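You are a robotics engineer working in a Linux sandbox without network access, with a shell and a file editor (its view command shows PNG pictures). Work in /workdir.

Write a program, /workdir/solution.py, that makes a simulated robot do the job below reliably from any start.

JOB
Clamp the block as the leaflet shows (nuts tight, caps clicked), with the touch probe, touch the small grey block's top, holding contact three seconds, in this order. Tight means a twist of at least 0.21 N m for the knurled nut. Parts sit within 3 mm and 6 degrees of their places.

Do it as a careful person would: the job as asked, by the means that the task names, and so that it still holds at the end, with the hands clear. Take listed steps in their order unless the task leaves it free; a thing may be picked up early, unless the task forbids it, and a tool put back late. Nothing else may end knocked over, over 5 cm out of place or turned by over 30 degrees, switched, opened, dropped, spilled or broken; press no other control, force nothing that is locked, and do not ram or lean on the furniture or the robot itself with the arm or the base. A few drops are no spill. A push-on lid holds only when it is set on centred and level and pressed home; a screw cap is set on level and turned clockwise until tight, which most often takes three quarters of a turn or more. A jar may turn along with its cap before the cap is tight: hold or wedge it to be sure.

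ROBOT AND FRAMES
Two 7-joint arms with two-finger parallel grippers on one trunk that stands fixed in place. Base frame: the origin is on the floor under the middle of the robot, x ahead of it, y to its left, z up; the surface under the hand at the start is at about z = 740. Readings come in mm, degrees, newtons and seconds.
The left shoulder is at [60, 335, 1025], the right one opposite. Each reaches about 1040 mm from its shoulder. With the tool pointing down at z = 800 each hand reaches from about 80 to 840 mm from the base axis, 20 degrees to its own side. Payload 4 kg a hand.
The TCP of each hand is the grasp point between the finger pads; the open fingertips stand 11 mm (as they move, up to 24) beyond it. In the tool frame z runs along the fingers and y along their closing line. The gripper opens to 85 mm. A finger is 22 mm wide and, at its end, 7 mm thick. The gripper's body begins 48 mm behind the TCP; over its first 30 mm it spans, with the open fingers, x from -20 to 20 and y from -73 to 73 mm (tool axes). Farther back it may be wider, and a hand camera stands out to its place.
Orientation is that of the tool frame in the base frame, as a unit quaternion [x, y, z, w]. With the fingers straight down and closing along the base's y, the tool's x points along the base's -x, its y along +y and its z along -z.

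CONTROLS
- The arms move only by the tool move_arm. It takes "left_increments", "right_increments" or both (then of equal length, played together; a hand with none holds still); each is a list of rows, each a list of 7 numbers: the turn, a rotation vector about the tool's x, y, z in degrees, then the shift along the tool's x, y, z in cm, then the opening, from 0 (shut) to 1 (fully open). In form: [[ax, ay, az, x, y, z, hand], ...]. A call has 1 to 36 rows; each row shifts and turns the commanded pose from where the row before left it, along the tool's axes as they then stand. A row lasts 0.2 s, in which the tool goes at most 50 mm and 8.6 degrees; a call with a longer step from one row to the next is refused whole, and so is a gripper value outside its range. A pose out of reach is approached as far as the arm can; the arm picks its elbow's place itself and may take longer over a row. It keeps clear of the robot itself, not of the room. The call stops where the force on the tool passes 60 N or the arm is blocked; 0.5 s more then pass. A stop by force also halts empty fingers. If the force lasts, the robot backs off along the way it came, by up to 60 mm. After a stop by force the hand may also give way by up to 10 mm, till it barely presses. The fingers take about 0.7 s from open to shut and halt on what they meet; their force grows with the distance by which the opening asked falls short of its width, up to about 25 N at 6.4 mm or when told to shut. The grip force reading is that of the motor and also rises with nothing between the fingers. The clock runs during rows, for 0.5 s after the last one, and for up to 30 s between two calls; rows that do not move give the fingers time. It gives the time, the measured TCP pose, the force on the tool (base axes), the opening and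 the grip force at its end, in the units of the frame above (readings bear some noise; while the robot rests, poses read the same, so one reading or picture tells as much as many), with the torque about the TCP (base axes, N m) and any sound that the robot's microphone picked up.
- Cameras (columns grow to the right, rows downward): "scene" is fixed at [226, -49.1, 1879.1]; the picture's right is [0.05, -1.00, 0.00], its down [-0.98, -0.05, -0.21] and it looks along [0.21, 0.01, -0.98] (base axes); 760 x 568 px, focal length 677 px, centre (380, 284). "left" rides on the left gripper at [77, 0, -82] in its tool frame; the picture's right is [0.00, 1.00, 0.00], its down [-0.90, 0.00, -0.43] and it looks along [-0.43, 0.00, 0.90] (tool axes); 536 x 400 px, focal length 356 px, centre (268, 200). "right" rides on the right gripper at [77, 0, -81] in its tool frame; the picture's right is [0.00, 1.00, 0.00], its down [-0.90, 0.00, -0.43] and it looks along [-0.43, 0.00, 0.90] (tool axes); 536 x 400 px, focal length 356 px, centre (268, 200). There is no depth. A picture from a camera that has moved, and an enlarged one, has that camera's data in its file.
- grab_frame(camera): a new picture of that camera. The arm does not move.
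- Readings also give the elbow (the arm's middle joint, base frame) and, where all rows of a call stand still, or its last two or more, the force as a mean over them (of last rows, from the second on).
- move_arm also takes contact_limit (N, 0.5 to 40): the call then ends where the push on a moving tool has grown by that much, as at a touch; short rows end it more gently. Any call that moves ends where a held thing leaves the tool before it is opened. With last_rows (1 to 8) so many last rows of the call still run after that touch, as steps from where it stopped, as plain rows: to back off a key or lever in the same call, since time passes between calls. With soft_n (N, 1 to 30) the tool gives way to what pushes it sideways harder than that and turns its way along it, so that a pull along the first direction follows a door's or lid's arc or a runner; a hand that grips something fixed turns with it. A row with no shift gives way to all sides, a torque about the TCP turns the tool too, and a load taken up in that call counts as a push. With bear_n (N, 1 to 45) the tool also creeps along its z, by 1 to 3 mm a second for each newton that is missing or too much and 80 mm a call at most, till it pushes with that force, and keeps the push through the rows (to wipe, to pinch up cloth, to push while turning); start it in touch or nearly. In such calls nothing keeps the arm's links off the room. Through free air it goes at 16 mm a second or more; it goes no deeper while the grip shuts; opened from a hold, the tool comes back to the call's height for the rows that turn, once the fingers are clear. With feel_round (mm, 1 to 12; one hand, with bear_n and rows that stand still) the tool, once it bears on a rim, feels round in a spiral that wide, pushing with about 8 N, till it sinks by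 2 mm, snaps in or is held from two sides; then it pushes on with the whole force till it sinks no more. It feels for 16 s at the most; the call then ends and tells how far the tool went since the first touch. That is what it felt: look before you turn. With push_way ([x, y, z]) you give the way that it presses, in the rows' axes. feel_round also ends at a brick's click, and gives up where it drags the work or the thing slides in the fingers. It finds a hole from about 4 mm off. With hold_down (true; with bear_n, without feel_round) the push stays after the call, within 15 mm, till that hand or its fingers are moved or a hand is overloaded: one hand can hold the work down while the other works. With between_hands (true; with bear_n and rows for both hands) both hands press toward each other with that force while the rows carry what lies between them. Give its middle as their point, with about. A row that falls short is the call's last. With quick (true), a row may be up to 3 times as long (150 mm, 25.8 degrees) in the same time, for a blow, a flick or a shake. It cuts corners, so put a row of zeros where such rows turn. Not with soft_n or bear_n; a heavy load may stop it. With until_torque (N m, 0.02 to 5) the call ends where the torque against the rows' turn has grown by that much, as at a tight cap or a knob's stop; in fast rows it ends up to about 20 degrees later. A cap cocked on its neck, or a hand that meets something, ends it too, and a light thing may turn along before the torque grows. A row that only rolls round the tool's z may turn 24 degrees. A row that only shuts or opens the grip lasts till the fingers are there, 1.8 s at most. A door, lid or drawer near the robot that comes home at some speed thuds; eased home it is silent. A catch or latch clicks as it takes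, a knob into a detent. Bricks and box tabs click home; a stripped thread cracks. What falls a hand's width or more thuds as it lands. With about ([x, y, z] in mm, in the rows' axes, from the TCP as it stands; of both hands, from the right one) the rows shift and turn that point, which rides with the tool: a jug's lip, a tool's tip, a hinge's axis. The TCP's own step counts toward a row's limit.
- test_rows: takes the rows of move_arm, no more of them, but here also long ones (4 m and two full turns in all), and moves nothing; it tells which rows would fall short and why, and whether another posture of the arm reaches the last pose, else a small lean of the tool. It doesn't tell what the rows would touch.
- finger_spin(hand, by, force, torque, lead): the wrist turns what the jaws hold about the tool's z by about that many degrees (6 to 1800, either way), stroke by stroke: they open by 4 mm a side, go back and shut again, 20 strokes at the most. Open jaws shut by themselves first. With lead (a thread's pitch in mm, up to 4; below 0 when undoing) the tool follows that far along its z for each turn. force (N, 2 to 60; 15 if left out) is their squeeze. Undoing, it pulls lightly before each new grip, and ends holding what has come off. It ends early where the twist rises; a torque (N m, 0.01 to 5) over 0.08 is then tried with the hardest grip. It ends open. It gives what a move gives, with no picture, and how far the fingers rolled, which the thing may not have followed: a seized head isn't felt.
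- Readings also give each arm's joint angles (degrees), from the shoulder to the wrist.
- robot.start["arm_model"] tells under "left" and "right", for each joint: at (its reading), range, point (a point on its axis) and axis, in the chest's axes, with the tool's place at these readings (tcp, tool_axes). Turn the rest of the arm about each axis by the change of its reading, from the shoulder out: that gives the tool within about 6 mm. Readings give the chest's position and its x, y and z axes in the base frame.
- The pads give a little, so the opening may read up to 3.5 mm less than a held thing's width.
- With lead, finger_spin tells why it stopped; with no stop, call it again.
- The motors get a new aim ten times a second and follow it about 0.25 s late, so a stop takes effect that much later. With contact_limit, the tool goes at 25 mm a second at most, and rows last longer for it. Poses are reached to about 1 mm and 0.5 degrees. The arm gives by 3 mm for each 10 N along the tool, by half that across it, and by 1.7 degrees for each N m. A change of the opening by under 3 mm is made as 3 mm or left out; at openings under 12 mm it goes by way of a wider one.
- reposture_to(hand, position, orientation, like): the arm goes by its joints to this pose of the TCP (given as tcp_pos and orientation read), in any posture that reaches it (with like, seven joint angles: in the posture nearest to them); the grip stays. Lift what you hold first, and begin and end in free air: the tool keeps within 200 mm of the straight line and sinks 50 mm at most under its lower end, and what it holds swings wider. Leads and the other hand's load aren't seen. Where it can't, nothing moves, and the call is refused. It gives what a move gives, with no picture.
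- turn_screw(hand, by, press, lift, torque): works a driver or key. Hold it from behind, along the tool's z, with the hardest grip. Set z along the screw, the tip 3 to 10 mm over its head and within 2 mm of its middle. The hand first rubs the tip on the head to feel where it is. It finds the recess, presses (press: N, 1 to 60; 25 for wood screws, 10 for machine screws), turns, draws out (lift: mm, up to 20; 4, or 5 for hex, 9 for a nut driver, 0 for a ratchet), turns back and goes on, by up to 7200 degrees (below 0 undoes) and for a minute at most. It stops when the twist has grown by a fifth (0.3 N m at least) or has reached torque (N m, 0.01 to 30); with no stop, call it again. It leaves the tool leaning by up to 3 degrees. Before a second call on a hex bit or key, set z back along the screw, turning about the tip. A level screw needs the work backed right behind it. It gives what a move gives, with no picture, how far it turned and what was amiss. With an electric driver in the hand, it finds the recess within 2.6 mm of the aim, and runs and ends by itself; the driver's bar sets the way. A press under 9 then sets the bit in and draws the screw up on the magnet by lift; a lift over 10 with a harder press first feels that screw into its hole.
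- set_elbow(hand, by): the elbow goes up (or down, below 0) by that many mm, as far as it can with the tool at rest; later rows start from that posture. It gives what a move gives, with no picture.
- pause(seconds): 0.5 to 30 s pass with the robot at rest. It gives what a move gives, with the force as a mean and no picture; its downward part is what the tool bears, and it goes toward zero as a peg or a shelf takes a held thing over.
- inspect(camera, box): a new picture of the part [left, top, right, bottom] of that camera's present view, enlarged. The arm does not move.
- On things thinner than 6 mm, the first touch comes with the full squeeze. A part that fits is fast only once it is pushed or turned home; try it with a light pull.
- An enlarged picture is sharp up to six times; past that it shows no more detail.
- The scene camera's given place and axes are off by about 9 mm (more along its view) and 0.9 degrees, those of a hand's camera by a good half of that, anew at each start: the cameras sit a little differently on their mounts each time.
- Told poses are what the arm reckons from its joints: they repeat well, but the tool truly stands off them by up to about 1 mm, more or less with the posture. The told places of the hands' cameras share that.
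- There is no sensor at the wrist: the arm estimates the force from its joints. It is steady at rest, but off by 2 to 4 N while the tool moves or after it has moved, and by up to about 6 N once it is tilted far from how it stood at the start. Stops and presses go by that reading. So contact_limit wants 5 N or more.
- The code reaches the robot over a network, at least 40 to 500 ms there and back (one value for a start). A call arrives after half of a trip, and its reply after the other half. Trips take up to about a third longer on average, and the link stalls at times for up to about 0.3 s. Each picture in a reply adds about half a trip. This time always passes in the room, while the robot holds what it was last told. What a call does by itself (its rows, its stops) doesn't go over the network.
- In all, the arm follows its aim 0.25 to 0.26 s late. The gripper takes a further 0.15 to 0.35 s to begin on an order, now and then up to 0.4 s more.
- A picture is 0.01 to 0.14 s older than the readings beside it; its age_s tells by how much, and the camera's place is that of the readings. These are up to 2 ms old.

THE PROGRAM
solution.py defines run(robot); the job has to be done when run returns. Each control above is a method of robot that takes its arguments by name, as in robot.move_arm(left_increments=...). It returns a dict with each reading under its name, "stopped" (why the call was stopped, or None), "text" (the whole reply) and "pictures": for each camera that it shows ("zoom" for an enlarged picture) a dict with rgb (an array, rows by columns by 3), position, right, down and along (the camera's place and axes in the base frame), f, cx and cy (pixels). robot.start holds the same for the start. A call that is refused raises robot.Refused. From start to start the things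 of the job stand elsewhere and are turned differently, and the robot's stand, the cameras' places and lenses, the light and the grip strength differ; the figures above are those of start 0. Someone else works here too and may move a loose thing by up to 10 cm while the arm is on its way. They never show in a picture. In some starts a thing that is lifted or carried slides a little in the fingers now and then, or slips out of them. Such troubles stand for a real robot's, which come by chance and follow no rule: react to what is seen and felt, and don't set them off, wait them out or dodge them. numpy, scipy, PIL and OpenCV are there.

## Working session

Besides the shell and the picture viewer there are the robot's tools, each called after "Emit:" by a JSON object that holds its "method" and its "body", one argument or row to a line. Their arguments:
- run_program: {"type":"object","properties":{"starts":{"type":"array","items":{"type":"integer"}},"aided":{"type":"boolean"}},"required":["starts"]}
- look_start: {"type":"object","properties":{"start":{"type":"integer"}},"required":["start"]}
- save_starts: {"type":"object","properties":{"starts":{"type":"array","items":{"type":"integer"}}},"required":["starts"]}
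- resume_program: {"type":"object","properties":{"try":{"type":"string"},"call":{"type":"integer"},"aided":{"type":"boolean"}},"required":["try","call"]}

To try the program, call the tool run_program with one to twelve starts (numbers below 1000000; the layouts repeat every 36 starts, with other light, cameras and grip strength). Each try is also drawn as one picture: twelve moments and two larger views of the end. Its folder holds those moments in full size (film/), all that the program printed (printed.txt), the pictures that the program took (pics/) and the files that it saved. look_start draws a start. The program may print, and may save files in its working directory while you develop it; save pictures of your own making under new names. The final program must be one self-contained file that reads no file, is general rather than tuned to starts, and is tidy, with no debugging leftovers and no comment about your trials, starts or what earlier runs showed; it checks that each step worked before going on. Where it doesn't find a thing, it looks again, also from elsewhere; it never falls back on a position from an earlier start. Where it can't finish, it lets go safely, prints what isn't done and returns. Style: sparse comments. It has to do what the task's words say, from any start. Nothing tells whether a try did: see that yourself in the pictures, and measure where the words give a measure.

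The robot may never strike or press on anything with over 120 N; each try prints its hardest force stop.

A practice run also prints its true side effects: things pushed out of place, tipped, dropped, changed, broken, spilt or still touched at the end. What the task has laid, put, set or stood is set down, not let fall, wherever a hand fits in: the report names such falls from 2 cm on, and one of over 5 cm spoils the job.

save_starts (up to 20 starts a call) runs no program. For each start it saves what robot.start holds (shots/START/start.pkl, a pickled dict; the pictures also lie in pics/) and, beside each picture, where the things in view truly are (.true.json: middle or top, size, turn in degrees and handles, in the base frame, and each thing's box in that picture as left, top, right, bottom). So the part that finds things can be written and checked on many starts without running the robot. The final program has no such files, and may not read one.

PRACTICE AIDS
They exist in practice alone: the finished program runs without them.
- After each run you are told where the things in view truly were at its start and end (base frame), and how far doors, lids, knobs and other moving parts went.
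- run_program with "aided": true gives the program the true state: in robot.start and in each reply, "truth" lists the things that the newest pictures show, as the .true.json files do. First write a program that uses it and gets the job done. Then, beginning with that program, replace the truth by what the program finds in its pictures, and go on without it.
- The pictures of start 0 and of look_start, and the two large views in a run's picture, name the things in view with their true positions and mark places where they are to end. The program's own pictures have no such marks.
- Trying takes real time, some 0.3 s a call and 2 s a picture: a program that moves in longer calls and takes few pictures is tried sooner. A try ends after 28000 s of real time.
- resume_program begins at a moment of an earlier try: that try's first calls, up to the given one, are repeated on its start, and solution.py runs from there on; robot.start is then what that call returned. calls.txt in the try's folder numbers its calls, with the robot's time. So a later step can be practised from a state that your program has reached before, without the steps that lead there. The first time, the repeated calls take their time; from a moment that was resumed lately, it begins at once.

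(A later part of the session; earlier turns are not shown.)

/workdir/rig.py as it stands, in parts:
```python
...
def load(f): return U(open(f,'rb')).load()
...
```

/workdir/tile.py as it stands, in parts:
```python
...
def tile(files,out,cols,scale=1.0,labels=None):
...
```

```bash
cd /workdir && cat tile.py dev.py data.py t14.py; ls runs/016_start9/pics | tail -n +150 | tr '\n' ' ' | cut -c1-1500
```

```text
import sys,cv2,numpy as np
def tile(files,out,cols,scale=1.0,labels=None):
    ims=[cv2.imread(f) if isinstance(f,str) else f for f in files]
    h=max(i.shape[0] for i in ims);w=max(i.shape[1] for i in ims)
    rows=(len(ims)+cols-1)//cols
    T=np.zeros((rows*h,cols*w,3),np.uint8)
    for k,i in enumerate(ims):
        i=i.copy()
        if labels: cv2.putText(i,str(labels[k]),(4,20),0,0.7,(0,0,255),2)
        T[k//cols*h:k//cols*h+i.shape[0],k%cols*w:k%cols*w+i.shape[1]]=i
    if scale!=1: T=cv2.resize(T,None,fx=scale,fy=scale,interpolation=cv2.INTER_AREA if scale<1 else cv2.INTER_CUBIC)
    cv2.imwrite(out,T)
if __name__=='__main__':
    tile(sys.argv[4:],sys.argv[1],int(sys.argv[2]),float(sys.argv[3]))
import sys,pickle,time
from sol import *
np.set_printoptions(precision=2,suppress=True,linewidth=170)
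def keep(name,obj): pickle.dump(obj,open(name+'.pkl','wb'))
class A0:
    def __init__(s,robot,side):
        s.r=robot;s.side=side;s.ch=Chain(robot.start,side);s.upd(robot.start);s.aim=s.now.copy();s.g=min(1,s.gap/85)
    def upd(s,o):
        s.o=o;s.now=pose(o[s.side+'_tcp_pos'],Rotation.from_quat(o[s.side+'_orientation']).as_matrix());s.gap=o[s.side+'_finger_gap'];s.f=np.array(o[s.side+'_contact_force']);s.q=np.array(o[s.side+'_joint angles']);return o
    def go(s,T,g=None,step=45,tn=8,hold=0,**kw):
        if g is not None:s.g=g
        d,a=apart(s.aim,T);n=max(1,int(np.ceil(max(d/step,a/tn))))
        P=[blend(s.aim,T,i/n) for i in range(n+1)]+[T]*hold;rows=[]
        for a,b in zip(P,P[1:]):
            m=inverse(a)@b;rows.append([float(v) for v in (*to_rotvec(m[:3,:3]),*m[:3,3]/10,s.g)])
        for i in range(0,len(rows),36):o=s.upd(s.r.move_arm(**{s.side+'_increments':rows[i:i+36]},**kw))
        s.aim=T.copy() if not o['stopped'] else s.now.copy()
        return o
    def rep(s,T):
        q=s.ch.solve(T,[0,20,0,90,0,60,0],0)
        o=s.upd(s.r.reposture_to(hand=s.side,position=[float(v) for v in T[:3,3]],orientation=[float(v) for v in Rotation.from_matrix(T[:3,:3]).as_quat()],like=[float(v) for v in q]));s.aim=T.copy();return o
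    def err(s): return np.r_[s.now[:3,3]-s.aim[:3,3],to_rotvec(s.now[:3,:3]@s.aim[:3,:3].T)]
    def zoom(s,P,half):
        pic=dict(position=(s.now@MOUNT)[:3,3],right=(s.now@MOUNT)[:3,0],down=(s.now@MOUNT)[:3,1],along=(s.now@MOUNT)[:3,2],f=s.r.start['pictures'][s.side]['f'],cx=268,cy=200,rgb=np.zeros((400,536,3)))
        v=View(pic);u=v.project(P);h=half*v.scale(np.array(P));w=h*1.34
        return s.r.inspect(camera=s.side,box=[int(max(0,u[0]-w)),int(max(0,u[1]-h)),int(min(536,u[0]+w)),int(min(400,u[1]+h))])['pictures']['zoom']
def looking(t,d,yaw,lean):
    R=turn(Z,yaw)@turn(Y,lean-CAMERA_TILT)@downward(0); C=R@MOUNT[:3,:3]
    return pose(np.array(t)-d*C[:,2],C)@inverse(MOUNT)
def truth(o):
    T=o['truth']; return T['things'] if isinstance(T,dict) else T
def pack(v): return dict(rgb=v.rgb.astype(np.uint8),position=v.told[:3,3],right=v.told[:3,0],down=v.told[:3,1],along=v.told[:3,2],f=v.f,cx=v.centre[0]+.5,cy=v.centre[1]+.5,side=v.side,gap=v.gap)
class Spy:
    def __init__(s,robot): s._r=robot; s.start=robot.start; s.Refused=robot.Refused; s.truth={}; s.note(robot.start)
    def note(s,o):
        if 'truth' in o:
            for t in truth(o): s.truth[(t['name'],tuple(t['centre']))]=t
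    def __getattr__(s,n):
        def call(**kw):
            o=getattr(s._r,n)(**kw); s.note(o); return o
        return call
def draw(v,things,up=1,crop=None,col=(0,255,0)):
    im=np.ascontiguousarray(np.clip(255*(v.rgb[...,::-1]/255.)**0.7,0,255).astype(np.uint8)); o=np.zeros(2)
    if crop is not None:
        c=v.project(crop[0]); h=crop[1]*v.scale(crop[0]); up=crop[2]/(2*h); o=c-h
        im=cv2.warpAffine(im,np.array([[up,0,-o[0]*up],[0,up,-o[1]*up]]),(crop[2],crop[2]),flags=cv2.INTER_CUBIC)
    elif up!=1: im=cv2.warpAffine(im,np.array([[up,0,0],[0,up,0.]]),(int(im.shape[1]*up),int(im.shape[0]*up)),flags=cv2.INTER_CUBIC)
    for t in things:
        if (t.middle-v.eye)@v.pose[:3,2]<20: continue
        e=t.shape.seen_from(apply(inverse(t.pose),v.eye))[0]
        a=(v.project(apply(t.pose,e[:,:3]-e[:,3:6]*e[:,12:13]*.25))-o)*up; b=(v.project(apply(t.pose,e[:,:3]+e[:,3:6]*e[:,12:13]*.25))-o)*up
        for p,q in zip(a,b):
            if np.abs(p).max()<5000: cv2.line(im,tuple(int(x) for x in p*16),tuple(int(x) for x in q*16),col,1,cv2.LINE_AA,4)
    return im
import os; os.environ['OPENBLAS_NUM_THREADS']='1'
from dev import *
import glob
from tile import tile
RUNS={int(f.split('start')[1].split('/')[0]):f for f in sorted(glob.glob('/workdir/runs/01[23]_start*/survey.pkl'))}
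def load(st):
    D,plate,T=pickle.load(open(RUNS[st],'rb')); c=f'/workdir/v/cal{st}.pkl'
    if not os.path.exists(c): pickle.dump({s:calibrate([View(d) for d in D if d['side']==s],plate) for s in SIDES},open(c,'wb'))
    F=pickle.load(open(c,'rb')); P=F['left'][1]; V=[]
    for d in D:
        v=View(d,F[d['side']][0],P[:3,3]-F[d['side']][1][:3,3]); v.side,v.gap=d['side'],d['gap']; V.append(v)
        v.free[v.outline([Thing(fingers(round(v.gap)),v.told@inverse(MOUNT))],3)]=0
    for s in SIDES:
        m=np.median([mat_tone(v.rgb) for v in V if v.side==s],0)
        for v in V:
            if v.side==s: v.mat=m
    return V,P,T
from data import *
import sys
NAME={'locating pin':PIN,'heel post':POST,'brass bush':BUSH,'thick washer':WASHER,'knurled nut':NUT,'spatter cap':CAP,'small strap clamp':STRAP,'copper chill plate':COPPER,'small grey block':BLOCK}
def mosaic(V,P,things,step=1.0):
    g=Grid(P[:2,3]-(320,440),P[:2,3]+(330,460),step); pts=g.points(750); best=np.zeros(g.shape); im=np.zeros(g.shape+(3,),np.float32)
    for v in V:
        d=pts-v.eye; w=v.level(v.free0,g,750)*(-d[...,2]/np.linalg.norm(d,axis=2))**4; m=w>best; best[m]=w[m]; im[m]=v.level(v.rgb,g,750)[m]
    im=np.ascontiguousarray(im[::-1,::-1,::-1].astype(np.uint8))
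    for t in things:
        for p in t.shape.solids:
            c=np.array(g.shape)-1-g.cell(apply(t.pose,p.corners)); cv2.polylines(im,[cv2.convexHull(np.round(c[:,::-1]*8).astype(np.int32))],True,(255,0,255) if t.match>.4 else (0,0,255),1,cv2.LINE_AA,3)
        c=(np.array(g.shape)-1-g.cell(t.middle))[::-1].astype(int)
        if t.shape in STOCK: cv2.putText(im,'%s %d'%(t.shape.name.split()[-1][:4],100*t.match),(c[0]+10,c[1]-10),0,.5,(0,0,0),1,cv2.LINE_AA)
    return im
def one(st,show=True):
    V,P,T=load(st)
    for v in V: v.free0=v.free.copy()
    t0=time.process_time(); B=Bench(P,V); t1=time.process_time(); F=B.parts; t2=time.process_time()
    out='%d: furn %s boards %d (%.1fs, %.1fs) '%(st,[(t.shape.name[:5],(t.pose[:2,3]-P[:2,3]).round().astype(int).tolist(),round(float(t.match),2)) for t in B.furniture if t.shape in(RACK,RAILS,HOLDER,CAN)],len(B.boards),t1-t0,t2-t1) if show else '%d: %.0fs'%(st,t2-t0)
    seen=set()
    for t in T:
        k=(t['name'],tuple(t['centre']))
        if t['name'] not in NAME or k in seen: continue
        seen.add(k); c=[f for f in F if f.shape is NAME[t['name']]]
        f=min(c,key=lambda f:np.linalg.norm(f.middle-t['centre'])) if c else None
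        if f is None or np.linalg.norm(f.middle-t['centre'])>20:
            L=[l for l in B.leads if NAME[t['name']] in l[1]]; d=[np.linalg.norm((l[2]-t['centre'])[:2]) for l in L]; r=[i for i,x in enumerate(d) if x<(45 if NAME[t['name']].turns else 15)]
            out+=' [%s t%d lead %s]'%(t['name'].split()[-1],t['tilt'],'%d %.2f'%(r[0],L[r[0]][0]) if r else 'NONE '+str(t['centre'])); continue
        e=f.middle-t['centre']; dt=f.tilt-t['tilt']
        if f.shape is BUSH: dt=min(abs(dt),abs(180-f.tilt-t['tilt']))
        if np.linalg.norm(e)>3.5 or abs(dt)>12: out+='\n    BAD %s %s tilt %d: err %s tilt %d m%.2f'%(t['name'],t['centre'],t['tilt'],e.round(),f.tilt,f.match)
    out+=' lack '+' '.join('%s%d'%(s.name.split()[-1],n-sum(f.shape is s for f in F)) for s,n in STOCK.items() if n!=sum(f.shape is s for f in F))
    pickle.dump([(l[0],[s.name for s in l[1]],l[2]) for l in B.leads],open(f'v/leads{st}.pkl','wb'))
    pickle.dump([(f.shape.name,f.pose,f.match) for f in F],open(f'v/found{st}.pkl','wb'))
    B.find_clutter(V); im=mosaic(V,P,B.furniture+B.boards+F); g=Grid(P[:2,3]-(320,440),P[:2,3]+(330,460),1.0); h=(B.clutter.at(g.points(0))-740)[::-1,::-1]
    im[h>0,2]=np.clip(140+h[h>0],0,255); im[h>0,1]//=2
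    for c in peaks(np.ascontiguousarray(h)+cv2.blur(np.ascontiguousarray(h),(31,31))/100,30,12,1): cv2.putText(im,'%d'%h[c],(c[1]-10,c[0]),0,.5,(255,255,255),1)
    cv2.imwrite(f'v/m{st}.png',im); return out
if __name__=='__main__':
    from multiprocessing import Pool
    sts=[int(a) for a in sys.argv[1:]] or list(RUNS)
    cv2.setNumThreads(1)
    with Pool(2) as p:
        for o in p.starmap(one,[(s,True) for s in sts]): print(o)
    tile([f'v/m{s}.png' for s in sts[:4]],'v/a.png',2)
196_zoom.png 205_zoom.json 205_zoom.png 206_left.json 206_left.png 216_zoom.json 216_zoom.png 218_zoom.json 218_zoom.png 227_zoom.json 227_zoom.png 228_left.json 228_left.png 237_zoom.json 237_zoom.png 240_zoom.json 240_zoom.png 248_zoom.json 248_zoom.png 249_left.json 249_left.png 259_zoom.json 259_zoom.png 262_zoom.json 262_zoom.png 270_zoom.json 270_zoom.png 279_zoom.json 279_zoom.png 287_zoom.json 287_zoom.png 288_left.json 288_left.png 298_zoom.json 298_zoom.png 300_zoom.json 300_zoom.png 308_zoom.json 308_zoom.png 315_zoom.json 315_zoom.png 317_zoom.json 317_zoom.png 319_zoom.json 319_zoom.png 322_zoom.json 322_zoom.png 329_zoom.json 329_zoom.png 336_zoom.json 336_zoom.png 339_zoom.json 339_zoom.png 341_zoom.json 341_zoom.png 344_zoom.json 344_zoom.png 353_zoom.json 353_zoom.png 354_right.json 354_right.png 363_zoom.json 363_zoom.png 365_zoom.json 365_zoom.png 374_zoom.json 374_zoom.png 375_right.json 375_right.png 384_zoom.json 384_zoom.png 386_zoom.json 386_zoom.png 396_right.json 396_right.png 398_right.json 398_right.png 400_right.json 400_right.png 402_right.json 402_right.png 404_right.json 404_right.png 406_right.json 406_right.png 408_right.json 408_right.png 410_right.json 410_right.png 412_right.json 412_right.png 415_right.json 415_right.png 417_right.json 417_right.png 420_left.json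 420_left.png 422_left.json 422_left.png 424_left.json 424_left.png 426_left.json 426_left.png 428_left.json 428_left.png 430_left.json 430_left.png 432_left.json 432_left.png 434
```

```bash
cd /workdir && python3 tile.py v/a.png 3 0.8 runs/016_start9/pics/{396,398,400,402,404,406}_right.png
```

```text
(no output)
```

View /workdir/v/a.png

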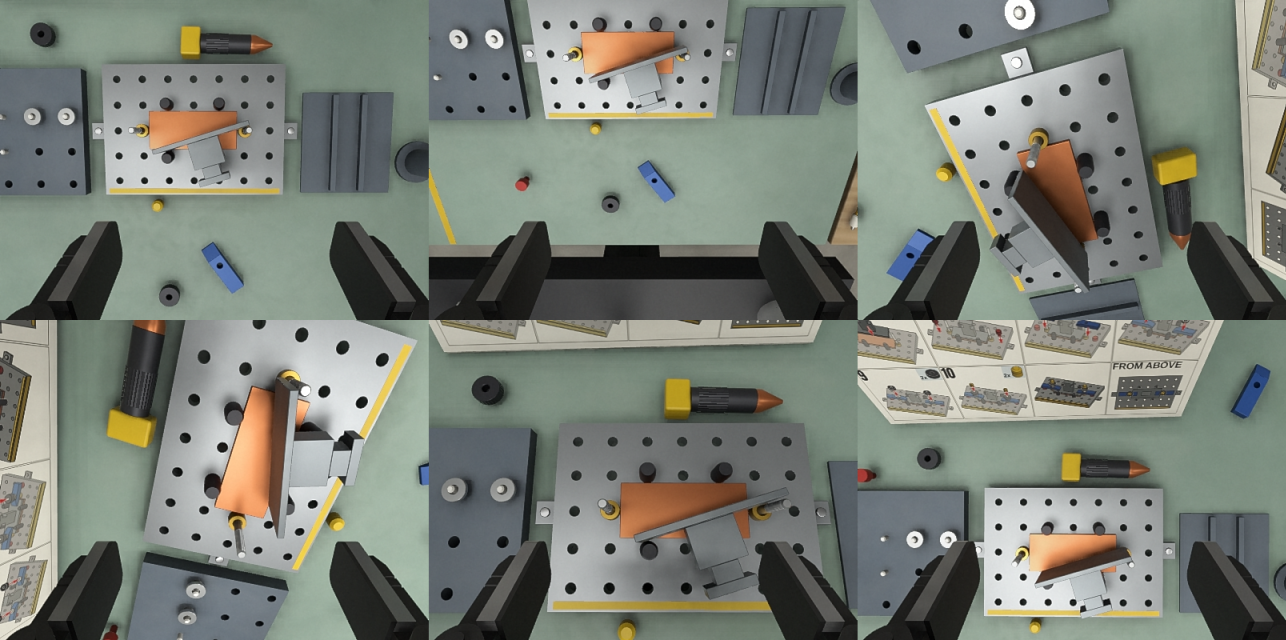

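```bash
cd /workdir && for s in 2 7 13; do grep -E ' spin ' runs/016_start$s/log.txt | sed -E "s/'chest position[^']*', //; s/'chest axes[^']*', //" | cut -c1-420; done; grep -h 'off track' runs/016_start*/log.txt | sed -E "s/'chest position[^']*', //; s/'chest axes[^']*'//; s/np.float64//g; s/([0-9]\.[0-9])[0-9]+/\1/g; s/joints allow a turn about the tool's z of//; s/ +/ /g" | cut -c1-230
```

```text
518 837/1733/57 spin [ 0.12 -0.29  3.36] 44.6 [-1.2 -1.   2.2] [ 0.07 -0.25  0.16] None ['fingers rolled: 910.0', 'strokes: 6'] 
520 897/1859/58 spin [ 0.62 -0.69 -0.24] 43.9 [0.4 0.  0.5] [-0.07  0.01  0.16] None ['fingers rolled: 720.0', 'strokes: 5'] 
522 963/2023/58 spin [ 0.02 -0.29  0.56] 44.6 [-0.7 -0.4  0.4] [ 0.11 -0.19  0.05] the twist at the wrist rose to the torque asked for ['fingers rolled: 553.0', 'strokes: 6', 'stopped: the twist at the wrist rose to the torque asked for'] 
543 1052/2234/59 spin [-0.35 -0.01  4.06] 43.9 [-1.7  0.3 -0.5] [ 0.01 -0.2   0.02] None ['fingers rolled: 890.0', 'strokes: 6'] 
545 1126/2403/59 spin [-0.25  0.09 -0.74] 43.9 [-0.6  0.9  1.1] [-0.22 -0.08 -0.1 ] None ['fingers rolled: 900.0', 'strokes: 6'] 
547 1179/2546/59 spin [-0.75 -0.01 -0.14] 43.9 [-1.4 -0.3  2.2] [-0.1  -0.2   0.04] the twist at the wrist rose to the torque asked for ['fingers rolled: 399.0', 'strokes: 5', 'stopped: the twist at the wrist rose to the torque asked for'] 
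484 767/1589/65 spin [-1.17  0.51  4.45] 44.5 [ 0.6  0.9 -1.7] [-0.03  0.24 -0.1 ] None ['fingers rolled: 920.0', 'strokes: 6'] 
486 840/1756/65 spin [-0.67  0.31 -1.15] 43.9 [ 0.2 -0.6 -0.6] [ 0.23  0.16 -0.04] None ['fingers rolled: 890.0', 'strokes: 6'] 
488 891/1888/65 spin [-0.87  0.31  2.15] 44.5 [ 0.7 -1.  -1.2] [ 0.18  0.2  -0.09] the twist at the wrist rose to the torque asked for ['fingers rolled: 373.0', 'strokes: 5', 'stopped: the twist at the wrist rose to the torque asked for'] 
510 983/2073/66 spin [-0.72 -0.46  2.96] 45.2 [-0.5  0.3  1. ] [ 0.15 -0.05 -0.01] None ['fingers rolled: 910.0', 'strokes: 6'] 
512 1056/2246/66 spin [-1.22 -0.46 -0.04] 43.9 [-0.1 -0.4  1.8] [ 0.1  -0.02 -0.12] None ['fingers rolled: 900.0', 'strokes: 6'] 
514 1109/2387/66 spin [-1.12 -0.76  2.36] 44.5 [-1.  -0.2  2.1] [-0.02 -0.07 -0.02] the twist at the wrist rose to the torque asked for ['fingers rolled: 399.0', 'strokes: 5', 'stopped: the twist at the wrist rose to the torque asked for'] 
461 883/1761/58 spin [-0.23 -0.17  4.25] 44.9 [ 0.9 -1.3 -1.9] [0.31 0.21 0.1 ] None ['fingers rolled: 900.0', 'strokes: 6'] 
463 945/1893/58 spin [-0.33  0.23 -0.25] 44.4 [ 0.5 -0.5 -1.1] [ 0.08  0.08 -0.01] None ['fingers rolled: 710.0', 'strokes: 5'] 
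465 1012/2052/58 spin [ 0.47 -0.27  0.15] 44.4 [-0.3  0.1  0.5] [ 0.07 -0.19  0.16] the twist at the wrist rose to the torque asked for ['fingers rolled: 579.0', 'strokes: 6', 'stopped: the twist at the wrist rose to the torque asked for'] 
493 1117/2289/59 spin [-0.61  0.05  4.72] 43.9 [2.5 1.2 1.1] [-0.13  0.2   0.07] None ['fingers rolled: 900.0', 'strokes: 6'] 
495 1179/2432/59 spin [-0.21 -0.15  0.92] 43.2 [0.7 1.3 1.9] [-0.18 -0.07  0.07] None ['fingers rolled: 730.0', 'strokes: 5'] 
497 1245/2604/59 spin [-0.71  0.45  1.12] 43.9 [ 1.7  1.7 -0.1] [-0.19  0.02  0.  ] the twist at the wrist rose to the torque asked for ['fingers rolled: 553.0', 'strokes: 6', 'stopped: the twist at the wrist rose to the torque asked for'] 
525 1289/2704/62 off track left ((7.5), (0.4)) ["left : [190.0, -220.0]", ] [10.9, 56.1, -8.1, 57.5, 3.5, 52.1, 13.2] [14.8 55.3 0. 56.9 -4.8 53.3 17.5] 
562 1349/2840/64 off track right ((6.2), (0.3)) ["right : [200.0, -200.0]", ] [46.6, 59.5, -10.7, 56.4, 8.6, 95.2, -2.4] [51.0 59.3 0. 54.3 1.1 96.6 2.1] 
575 1214/2626/60 off track left ((11.5), (0.2)) ["left : [220.0, -210.0]", ] [8.9, 44.2, 4.0, 81.7, -3.4, 54.4, -4.0] [ 7.3 43.2 0. 81.1 0. 55.6 -7.3 ] 
598 1246/2700/61 off track left ((13.4), (0.4)) ["left : [130.0, -260.0]", ] [61.4, 64.5, -6.9, 45.5, 32.6, 86.5, 56.0] [64.0 63.5 0. 44.4 26.7 86.4 59.0] 
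411 722/1386/53 off track left ((109.0), (25.9)) ["left : [310.0, -100.0]", ] [100.7, 20.5, 5.8, 114.3, 24.7, 61.4, -81.4] [ 134.8 16.4 0. 132.4 39.4 64.0 -134.1] 
417 737/1412/54 off track left ((84.7), (11.2)) ["left : [20.0, -60.0]", ] [123.5, 18.7, 0.1, 127.0, 40.1, 62.2, -119.1] [108.4 27.2 0. 115.6 39.1 57.6 -96.5] 
421 740/1419/54 off track left ((391.6), (37.2)) ["left : [30.0, 0.0]", ] [122.1, 11.0, -1.0, 121.8, 36.9, 72.1, -110.1] [ 43.7 16.2 0. 89.6 16.2 60.0 -50.1] 
557 979/1844/67 off track left ((35.5), (8.9)) ["left : [300.0, -90.0]", ] [72.0, 31.5, -37.2, 110.7, 46.0, 69.8, -99.1] [109.1 26.5 0. 117.3 39.2 57.4 -98.6] 
680 1191/2229/79 off track right ((92.4), (32.6)) ["right : [40.0, -300.0]", ] [61.0, 21.4, -44.4, 116.7, 34.8, 70.0, -85.5] [ 136.0 14.8 0. 133.2 37.8 65.6 -136.1] 
741 1293/2420/85 off track left ((100.6), (7.3)) ["left : [0.0, -110.0]", ] [69.8, 19.3, -40.7, 127.2, 47.3, 55.4, -76.8] [ 97.1 23.4 0. 110.9 30.8 49.0 -45.0] 
885 1554/2914/100 off track left ((131.5), (17.3)) ["left : [0.0, -40.0]", ] [168.5, 41.4, 76.4, 132.6, -3.5, 45.5, -67.3] [107.6 28.1 0. 113.3 38.9 57.9 -93.9] 
889 1558/2920/100 off track left ((435.4), (30.1)) ["left : [0.0, -110.0]", ] [175.1, 36.2, 84.9, 129.2, 2.4, 53.7, -67.8] [ 33.6 18.6 0. 86.1 13.1 58.5 -38.8] 
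951 1664/3128/105 off track right ((36.3), (9.0)) ["right : [0.0, -290.0]", ] [96.1, 28.1, -1.5, 106.2, 31.1, 60.5, -79.7] [107.0 28.4 0. 112.9 39.2 57.8 -93.7] 
```

```bash
cd /workdir && ./lg 016_start13 220 | sed -n '/^250 /,/^279 /p'; for s in 2 7 13; do ./lg 016_start$s 120 | grep -E ' load ' | sed -E 's/^([0-9]+) [0-9]+ load/\1/' | tr '\n' '|'; echo; done
```

```text
250 475 confirm <bush [644.7, -89.5, 763.8] t0 h20 m0.67> [0.3 -0.23 0.14] True [n029]
250 475 == checkpoint 250 
250 475 hop 12.6 right grip 0 c0.0 <plate [584.2, -237.8, 754.7] t0 h89 m0.62> (c1.5 yaw89 tilt0 open63 rise0.1) -> <plate [644.3, -19.3, 761.0] t0 h90 m1.00> (c1.1 yaw90 tilt0 open63 rise0.0) 
252 479 sight <plate [584.6, -238.0, 754.7] t0 h90 m0.80> [0.39 -0.19 -0. ] [n030]
254 482 down None [0.24 -0.3 0.06] [0.8 2.1 2. ] 
255 484 shut 52.0 52 [0.04 -0.4 0.26] [-0.3 2. 1.6] 
260 492 load 0.71 0.73 [0.3 -0.01 0.28] [0. -0.01 -0.04] 52.0 [n031]
261 492 built [(' pin', -0.04), (' pin', -0.39), (' pin', -0.13), (' pin', -0.39), ('bush', 0.63), ('bush', -0.56)] 
261 492 plate error [0.12 0.02 -0.06] 
263 497 feed None [0.68 0.65 22.27] [1.3 2.4 -1. ] 
264 499 feed None [1.28 0.75 7.37] [-0.9 0.4 4.7] 
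265 501 feed None [1.28 0.75 4.97] [-0.5 1. 8.9] 
267 503 load 0.65 0.63 [-1. -0.11 -0.08] [0.01 0.2 -0.02] 52.0 [n032]
268 503 built [(' pin', -0.17), (' pin', -0.42), (' pin', -0.19), (' pin', -0.41), ('bush', 0.63), ('bush', -0.56)] 
268 503 plate error [0.22 -0.06 -0.07] 
270 507 feed None [0.31 0.45 22.43] [0.3 1.9 -0.8] 
271 510 feed None [0.71 0.65 5.73] [-0.5 1.9 2.3] 
272 512 feed STOP5 touch[0.91 -0.15 5.23] [0.5 1. 0.7] 
273 516 felt [-0.29 -2.25 -0.67] [1.8 1.8 -1.4] ['chest position: [0.1, 0.1, 1024.8]', 'chest axes: [[1.0, 0.0, 0.0], [0.0, 1.0, 0.0], [0.0, 0.0, 1.0]]', 'STOP5 it sank and bears again, or is held from two sides] 
274 517 feed None [1.1 -0.4 0.93] [1.3 0.6 3.3] 
279 524 confirm <plate [644.2, -19.7, 762.2] t0 h90 m0.65> [-0.1 -0.44 1.22] True [n033]
130 0.66 0.66 [-0.35 0.42 0.06] [0. 0.07 0. ] 30.0 [n006]|144 0.67 0.67 [-0.32 0.2 0.13] [-0.01 0.13 0. ] 29.7 [n008]|159 0.55 0.53 [-0.82 0.5 -0.12] [0.04 -0.24 0. ] 15.8 [n010]|179 0.11 0.43 [0.26 0.35 10.67] [0.05 -0.64 -0. ] 15.5 [n013]|259 0.55 0.55 [0.05 0.54 0.04] [0.02 -0.36 0. ] 15.8 [n018]|279 0.44 0.44 [-0.01 0.31 -0.06] [0.04 -0.01 0.06] 15.5 [n021]|299 0.59 0.63 [-0.58 0.12 -0.23] [0.01 -0.05 0. ] 17.2 [n024]|305 0.62 0.63 [0.12 -0. -0.22] [-0. -0.16 -0. ] 17.2 [n025]|325 0.71 0.71 [0.83 0.22 -0.07] [0. -0.14 0. ] 17.5 [n028]|346 0.72 0.72 [-0.32 -0.11 -0.12] [-0.01 -0.13 0.16] 52.1 [n031]|367 0.44 0.44 [0.29 0.39 -0.1 ] [-0.09 0.03 0.14] 20.1 [n034]|388 0.6 0.6 [0.47 0.24 -0.17] [-0.02 -0.13 0. ] 18.8 [n037]|409 0.61 0.62 [-0.22 -0.09 -0.28] [-0. 0.05 0. ] 18.8 [n040]|430 0.72 0.72 [-0.17 0.58 0.25] [0.03 0.13 -0. ] 22.1 [n043]|451 0.64 0.65 [0.24 0.1 0.27] [0.01 0.55 -0.03] 22.1 [n046]|472 0.64 0.65 [0.53 0.5 -0.2 ] [-0. -0.29 0. ] 22.8 [n049]|492 0.65 0.65 [0.2 0.26 -0.31] [-0. -0.39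 0. ] 22.1 [n052]|512 0.6 0.6 [-0.09 0.49 0.02] [0. 0.01 -0. ] 29.7 [n055]|537 0.72 0.72 [-0.94 0.52 -0.11] [0.01 0.02 0. ] 29.0 [n058]|562 0.65 0.65 [-0.36 0.29 -0.03] [0. -0.06 0. ] 15.8 [n061]|585 0.67 0.68 [-0.23 0.2 0.04] [0. -0.11 0. ] 15.8 [n064]|608 0.35 0.32 [-0.58 0.03 -0.17] [0.01 -0.02 0. ] 26.1 [n067]|633 0.32 0.33 [0.12 0.05 -0.02] [0.01 -0.24 0.01] 26.1 [n069]|
103 0.69 0.69 [-0.5 0.25 0.25] [0. 0.17 -0. ] 29.9 [n009]|119 0.54 0.52 [-0.4 -0.09 0.12] [-0.03 -0.54 -0. ] 16.1 [n011]|139 0.54 0.55 [-0.39 -0.06 0.21] [-0.01 -0.69 -0. ] 16.1 [n014]|159 0.5 0.51 [-0.16 0.02 0.17] [0.03 -0.52 -0.01] 16.1 [n017]|178 0.31 0.31 [0.05 -0.24 0.05] [-0. 0.13 -0.01] 15.6 [n020]|200 0.47 0.47 [0.45 -0.04 0.05] [-0. 0.27 -0. ] 15.6 [n023]|221 0.75 0.74 [0.16 -0.12 -0.36] [0. -0.17 0. ] 17.2 [n026]|241 0.75 0.75 [0.39 -0.14 -0.32] [0. -0.14 -0. ] 17.9 [n029]|262 0.7 0.71 [0.2 -0.02 0.53] [-0.01 0.29 0.02] 52.0 [n032]|282 0.42 0.41 [0.64 0.3 0.05] [-0.08 -0.02 0.08] 20.0 [n035]|304 0.59 0.59 [-0.44 -0.11 0.09] [0. -0.44 0. ] 18.7 [n038]|324 0.55 0.53 [-0.21 -0.08 0.13] [-0. -0.48 -0. ] 18.5 [n041]|345 0.64 0.57 [-0.43 0.03 0.01] [-0. -0.07 -0.01] 22.1 [n044]|411 0.68 0.69 [0.52 0.08 0.07] [-0. -0.07 0. ] 22.1 [n047]|417 0.71 0.71 [-0.1 -0.1 0.02] [0. -0.04 -0.04] 22.1 [n048]|438 0.59 0.6 [0.85 -0.18 -0.07] [0. -0.39 -0. ] 22.1 [n051]|458 0.6 0.61 [0.03 -0.11 -0.12] [-0. -0.19 -0. ] 22.1 [n054]|478 0.68 0.7 [-0.48 -0.19 0.13] [0. 0.19 -0. ] 29.1 [n057]|504 0.69 0.69 [0.18 0.26 0.18] [-0. 0.07 -0. ] 29.9 [n060]|530 0.66 0.67 [0.24 -0.28 0.07] [0. -0.04 -0. ] 15.6 [n063]|551 0.68 0.66 [-0.26 0.03 0.15] [0.01 -0.03 -0. ] 15.6 [n066]|573 0.11 0.15 [-4.83 0. 5.19] [-0.01 0.61 -0. ] 25.5 [n069]|596 0.09 0.18 [3.01 -0.02 2.31] [-0. 7.37 -0.01] 25.5 [n071]|
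84 0.4 0.4 [-0.58 0.03 -0.26] [-0.01 0.16 0.03] 25.5 [n006]|105 0.65 0.66 [0.12 -0.23 0.16] [0. -0.1 0. ] 15.6 [n009]|120 0.73 0.71 [-0.18 -0.07 0.28] [0. 0.27 -0. ] 28.8 [n011]|136 0.47 0.48 [0.04 0.17 0.17] [0.01 -0.54 0. ] 16.1 [n013]|156 0.41 0.42 [-0.38 0.07 -0.01] [0. -0.11 0. ] 16.1 [n016]|176 0.51 0.51 [-0.04 -0.15 0.17] [-0. -0.47 -0. ] 16.1 [n019]|198 0.6 0.62 [0.17 0.36 0.04] [-0.02 -0.06 0.04] 16.1 [n022]|219 0.66 0.68 [0.4 -0.19 -0.25] [0. -0.19 -0. ] 17.9 [n025]|240 0.66 0.67 [0.45 -0.01 -0.31] [-0. -0.09 -0. ] 17.9 [n028]|260 0.71 0.73 [0.3 -0.01 0.28] [0. -0.01 -0.04] 52.0 [n031]|267 0.65 0.63 [-1. -0.11 -0.08] [0.01 0.2 -0.02] 52.0 [n032]|289 0.44 0.43 [0.51 -0.02 -0.13] [0. 0.32 -0. ] 20.0 [n035]|311 0.59 0.59 [-0.07 -0.24 0.06] [0. -0.35 -0. ] 18.9 [n038]|331 0.6 0.61 [-0.24 0.1 0.17] [0.01 -0.05 0. ] 18.9 [n041]|351 0.65 0.67 [-0.27 -0.04 0.41] [-0. 0.59 -0.04] 22.1 [n044]|372 0.7 0.69 [-0.09 -0.22 -0.02] [-0.01 0.08 -0. ] 22.1 [n047]|393 0.57 0.56 [0.73 -0.08 -0.17] [0. -0.38 -0. ] 22.1 [n050]|412 0.63 0.63 [0.36 -0.09 -0.25] [-0. -0.38 -0. ] 22.1 [n053]|434 0.61 0.61 [0.38 -0.03 -0.29] [-0. -0.42 0. ] 22.1 [n056]|455 0.7 0.71 [-0.14 -0.1 0.39] [-0. 0.26 0. ] 29.9 [n059]|481 0.71 0.71 [-0.64 -0.22 0.02] [0.01 0.07 -0. ] 28.8 [n062]|487 0.66 0.67 [0.51 0.14 -0.29] [0. -0.43 -0. ] 28.8 [n063]|513 0.61 0.62 [-0.25 0.01 0.18] [0. -0.19 -0. ] 15.6 [n066]|534 0.62 0.62 [-0.49 -0.41 -0. ] [-0.01 -0.08 -0. ] 16.1 [n069]|550 0.67 0.67 [-0.36 0.08 0.11] [-0. -0.09 0. ] 15.6 [n071]|572 0.29 0.31 [-0.71 -0.05 0. ] [0.02 -0.03 0.04] 25.5 [n074]|595 0.16 0.18 [0.2 0.04 0.18] [0.01 0.38 0.01] 25.5 [n076]|
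```

```bash
cd /workdir && python3 tile.py v/a.png 3 0.8 runs/016_start2/n/068.jpg runs/016_start7/n/070.jpg runs/016_start13/n/075.jpg runs/016_start7/n/069.jpg runs/016_start13/n/074.jpg runs/016_start13/n/076.jpg
```

```text
(no output)
```

View /workdir/v/a.png

```text
read_image /workdir/v/a.png failed: ret.returncode=1, ret.stderr=b'convert: the picture is 5146x640 pixels; each side may be at most 4096\n'
```

```bash
cd /workdir && cat > crop.py <<'E'
import sys,cv2,numpy as np
from tile import tile
def trim(f):
    im=cv2.imread(f); c=np.nonzero(im.max((0,2))>25)[0]; return im[:,:c[-1]+1]
tile([trim(f) for f in sys.argv[3:]],'v/a.png',int(sys.argv[1]),float(sys.argv[2]))
E
python3 crop.py 3 0.8 runs/016_start2/n/068.jpg runs/016_start7/n/070.jpg runs/016_start13/n/075.jpg runs/016_start7/n/069.jpg runs/016_start13/n/074.jpg runs/016_start13/n/076.jpg
```

```text
(no output)
```

View /workdir/v/a.png

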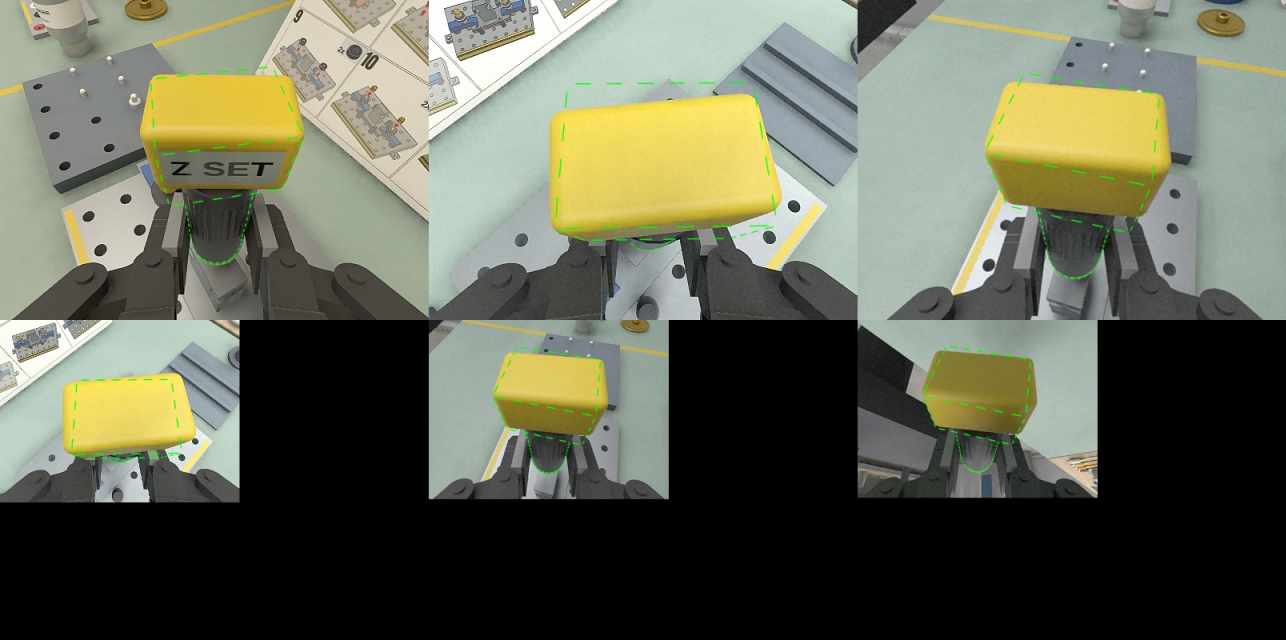

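```bash
cd /workdir && cat ed.py && cat t18.py && python3 - <<'E'
from rig import *
for n in (38,):
    views,things,pt,tag=load('runs/016_start9/n/%03d.pkl'%n); print(tag,pt,[v.rgb.shape for v in views])
E
cat runs/016_start9/pics/396_right.json; ls runs/016_start9/pics | sed -n '/^396/,/^445/p' | grep png | tr '\n' ' '
```

```text
import sys
def sub(f,a,b,n=1):
    p='/workdir/src/'+f; s=open(p).read()
    assert s.count(a)>=1,(f,a[:60])
    assert n==0 or s.count(a)==n,(f,a[:60],s.count(a))
    open(p,'w').write(s.replace(a,b))
def between(f,a,b,new):
    """replace from the start of a up to (not including) b"""
    p='/workdir/src/'+f; s=open(p).read()
    i=s.index(a); j=s.index(b,i+1) if b else len(s)
    open(p,'w').write(s[:i]+new+s[j:])
from rig import *
import data
st=int(sys.argv[1])
V,P_,T=data.load(st); B=Bench(P_,V); B.find_clutter(V)
class Rb: start=pickle.load(open(f'shots/{st}/start.pkl','rb'))
job=Fitter(Rb); job.bench=B
print([len(grips(s)) for s in STOCK],len(BODY_POINTS),len(finger_points(16)))
print([(int(angle(g.tool[:3,2],-Z)),round(g.cost,1)) for g in grips(PROBE)])
B.parts=[p for p in B.parts if not(abs(p.middle[0]-P_[0,3])<95 and abs(p.middle[1]-P_[1,3])<130)]
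for p in B.parts[3::4]:
    t=time.time(); h=job.pinch_aside(p); print('pinch %.1fs'%(time.time()-t),h,h.grip and h.grip.width)
for step in job.steps+[[Seat(PROBE,P_,(0,0,68),5)]]:
    for seat in step:
        t=time.time()
        hs=[plan(B,job.arms,p,Stance(seat,B,job.arms,[p],drop=DROPS.get(seat.shape,1.0), plumb=seat.shape in (BUSH, WASHER, NUT, CAP))) for p in B.parts if p.shape is seat.shape]
        if hs:
            h=min(hs,key=lambda h:h.cost); print('%.1fs'%(time.time()-t),h, h.arm and 'tips %.1f'%apply(h.grip.tool,Z*fingertip(h.grip.width))[2])
            if h.arm: B.parts.remove(h.start)
        B.built.append(seat)
examine [254.74 316.13 775.  ] [(400, 536, 3), (400, 536, 3), (400, 536, 3)]
{"position": [588.8, -54.7, 1157.8], "right": [-0.0003, -1.0, -0.0009], "down": [-0.9959, 0.0003, 0.0909], "along": [-0.0909, 0.001, -0.9959], "f": 355.9, "cx": 268.0, "cy": 200.0, "age_s": 0.03}396_right.png 398_right.png 400_right.png 402_right.png 404_right.png 406_right.png 408_right.png 410_right.png 412_right.png 415_right.png 417_right.png 420_left.png 422_left.png 424_left.png 426_left.png 428_left.png 430_left.png 432_left.png 434_left.png 437_left.png 439_left.png 441_left.png 443_zoom.png 
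```

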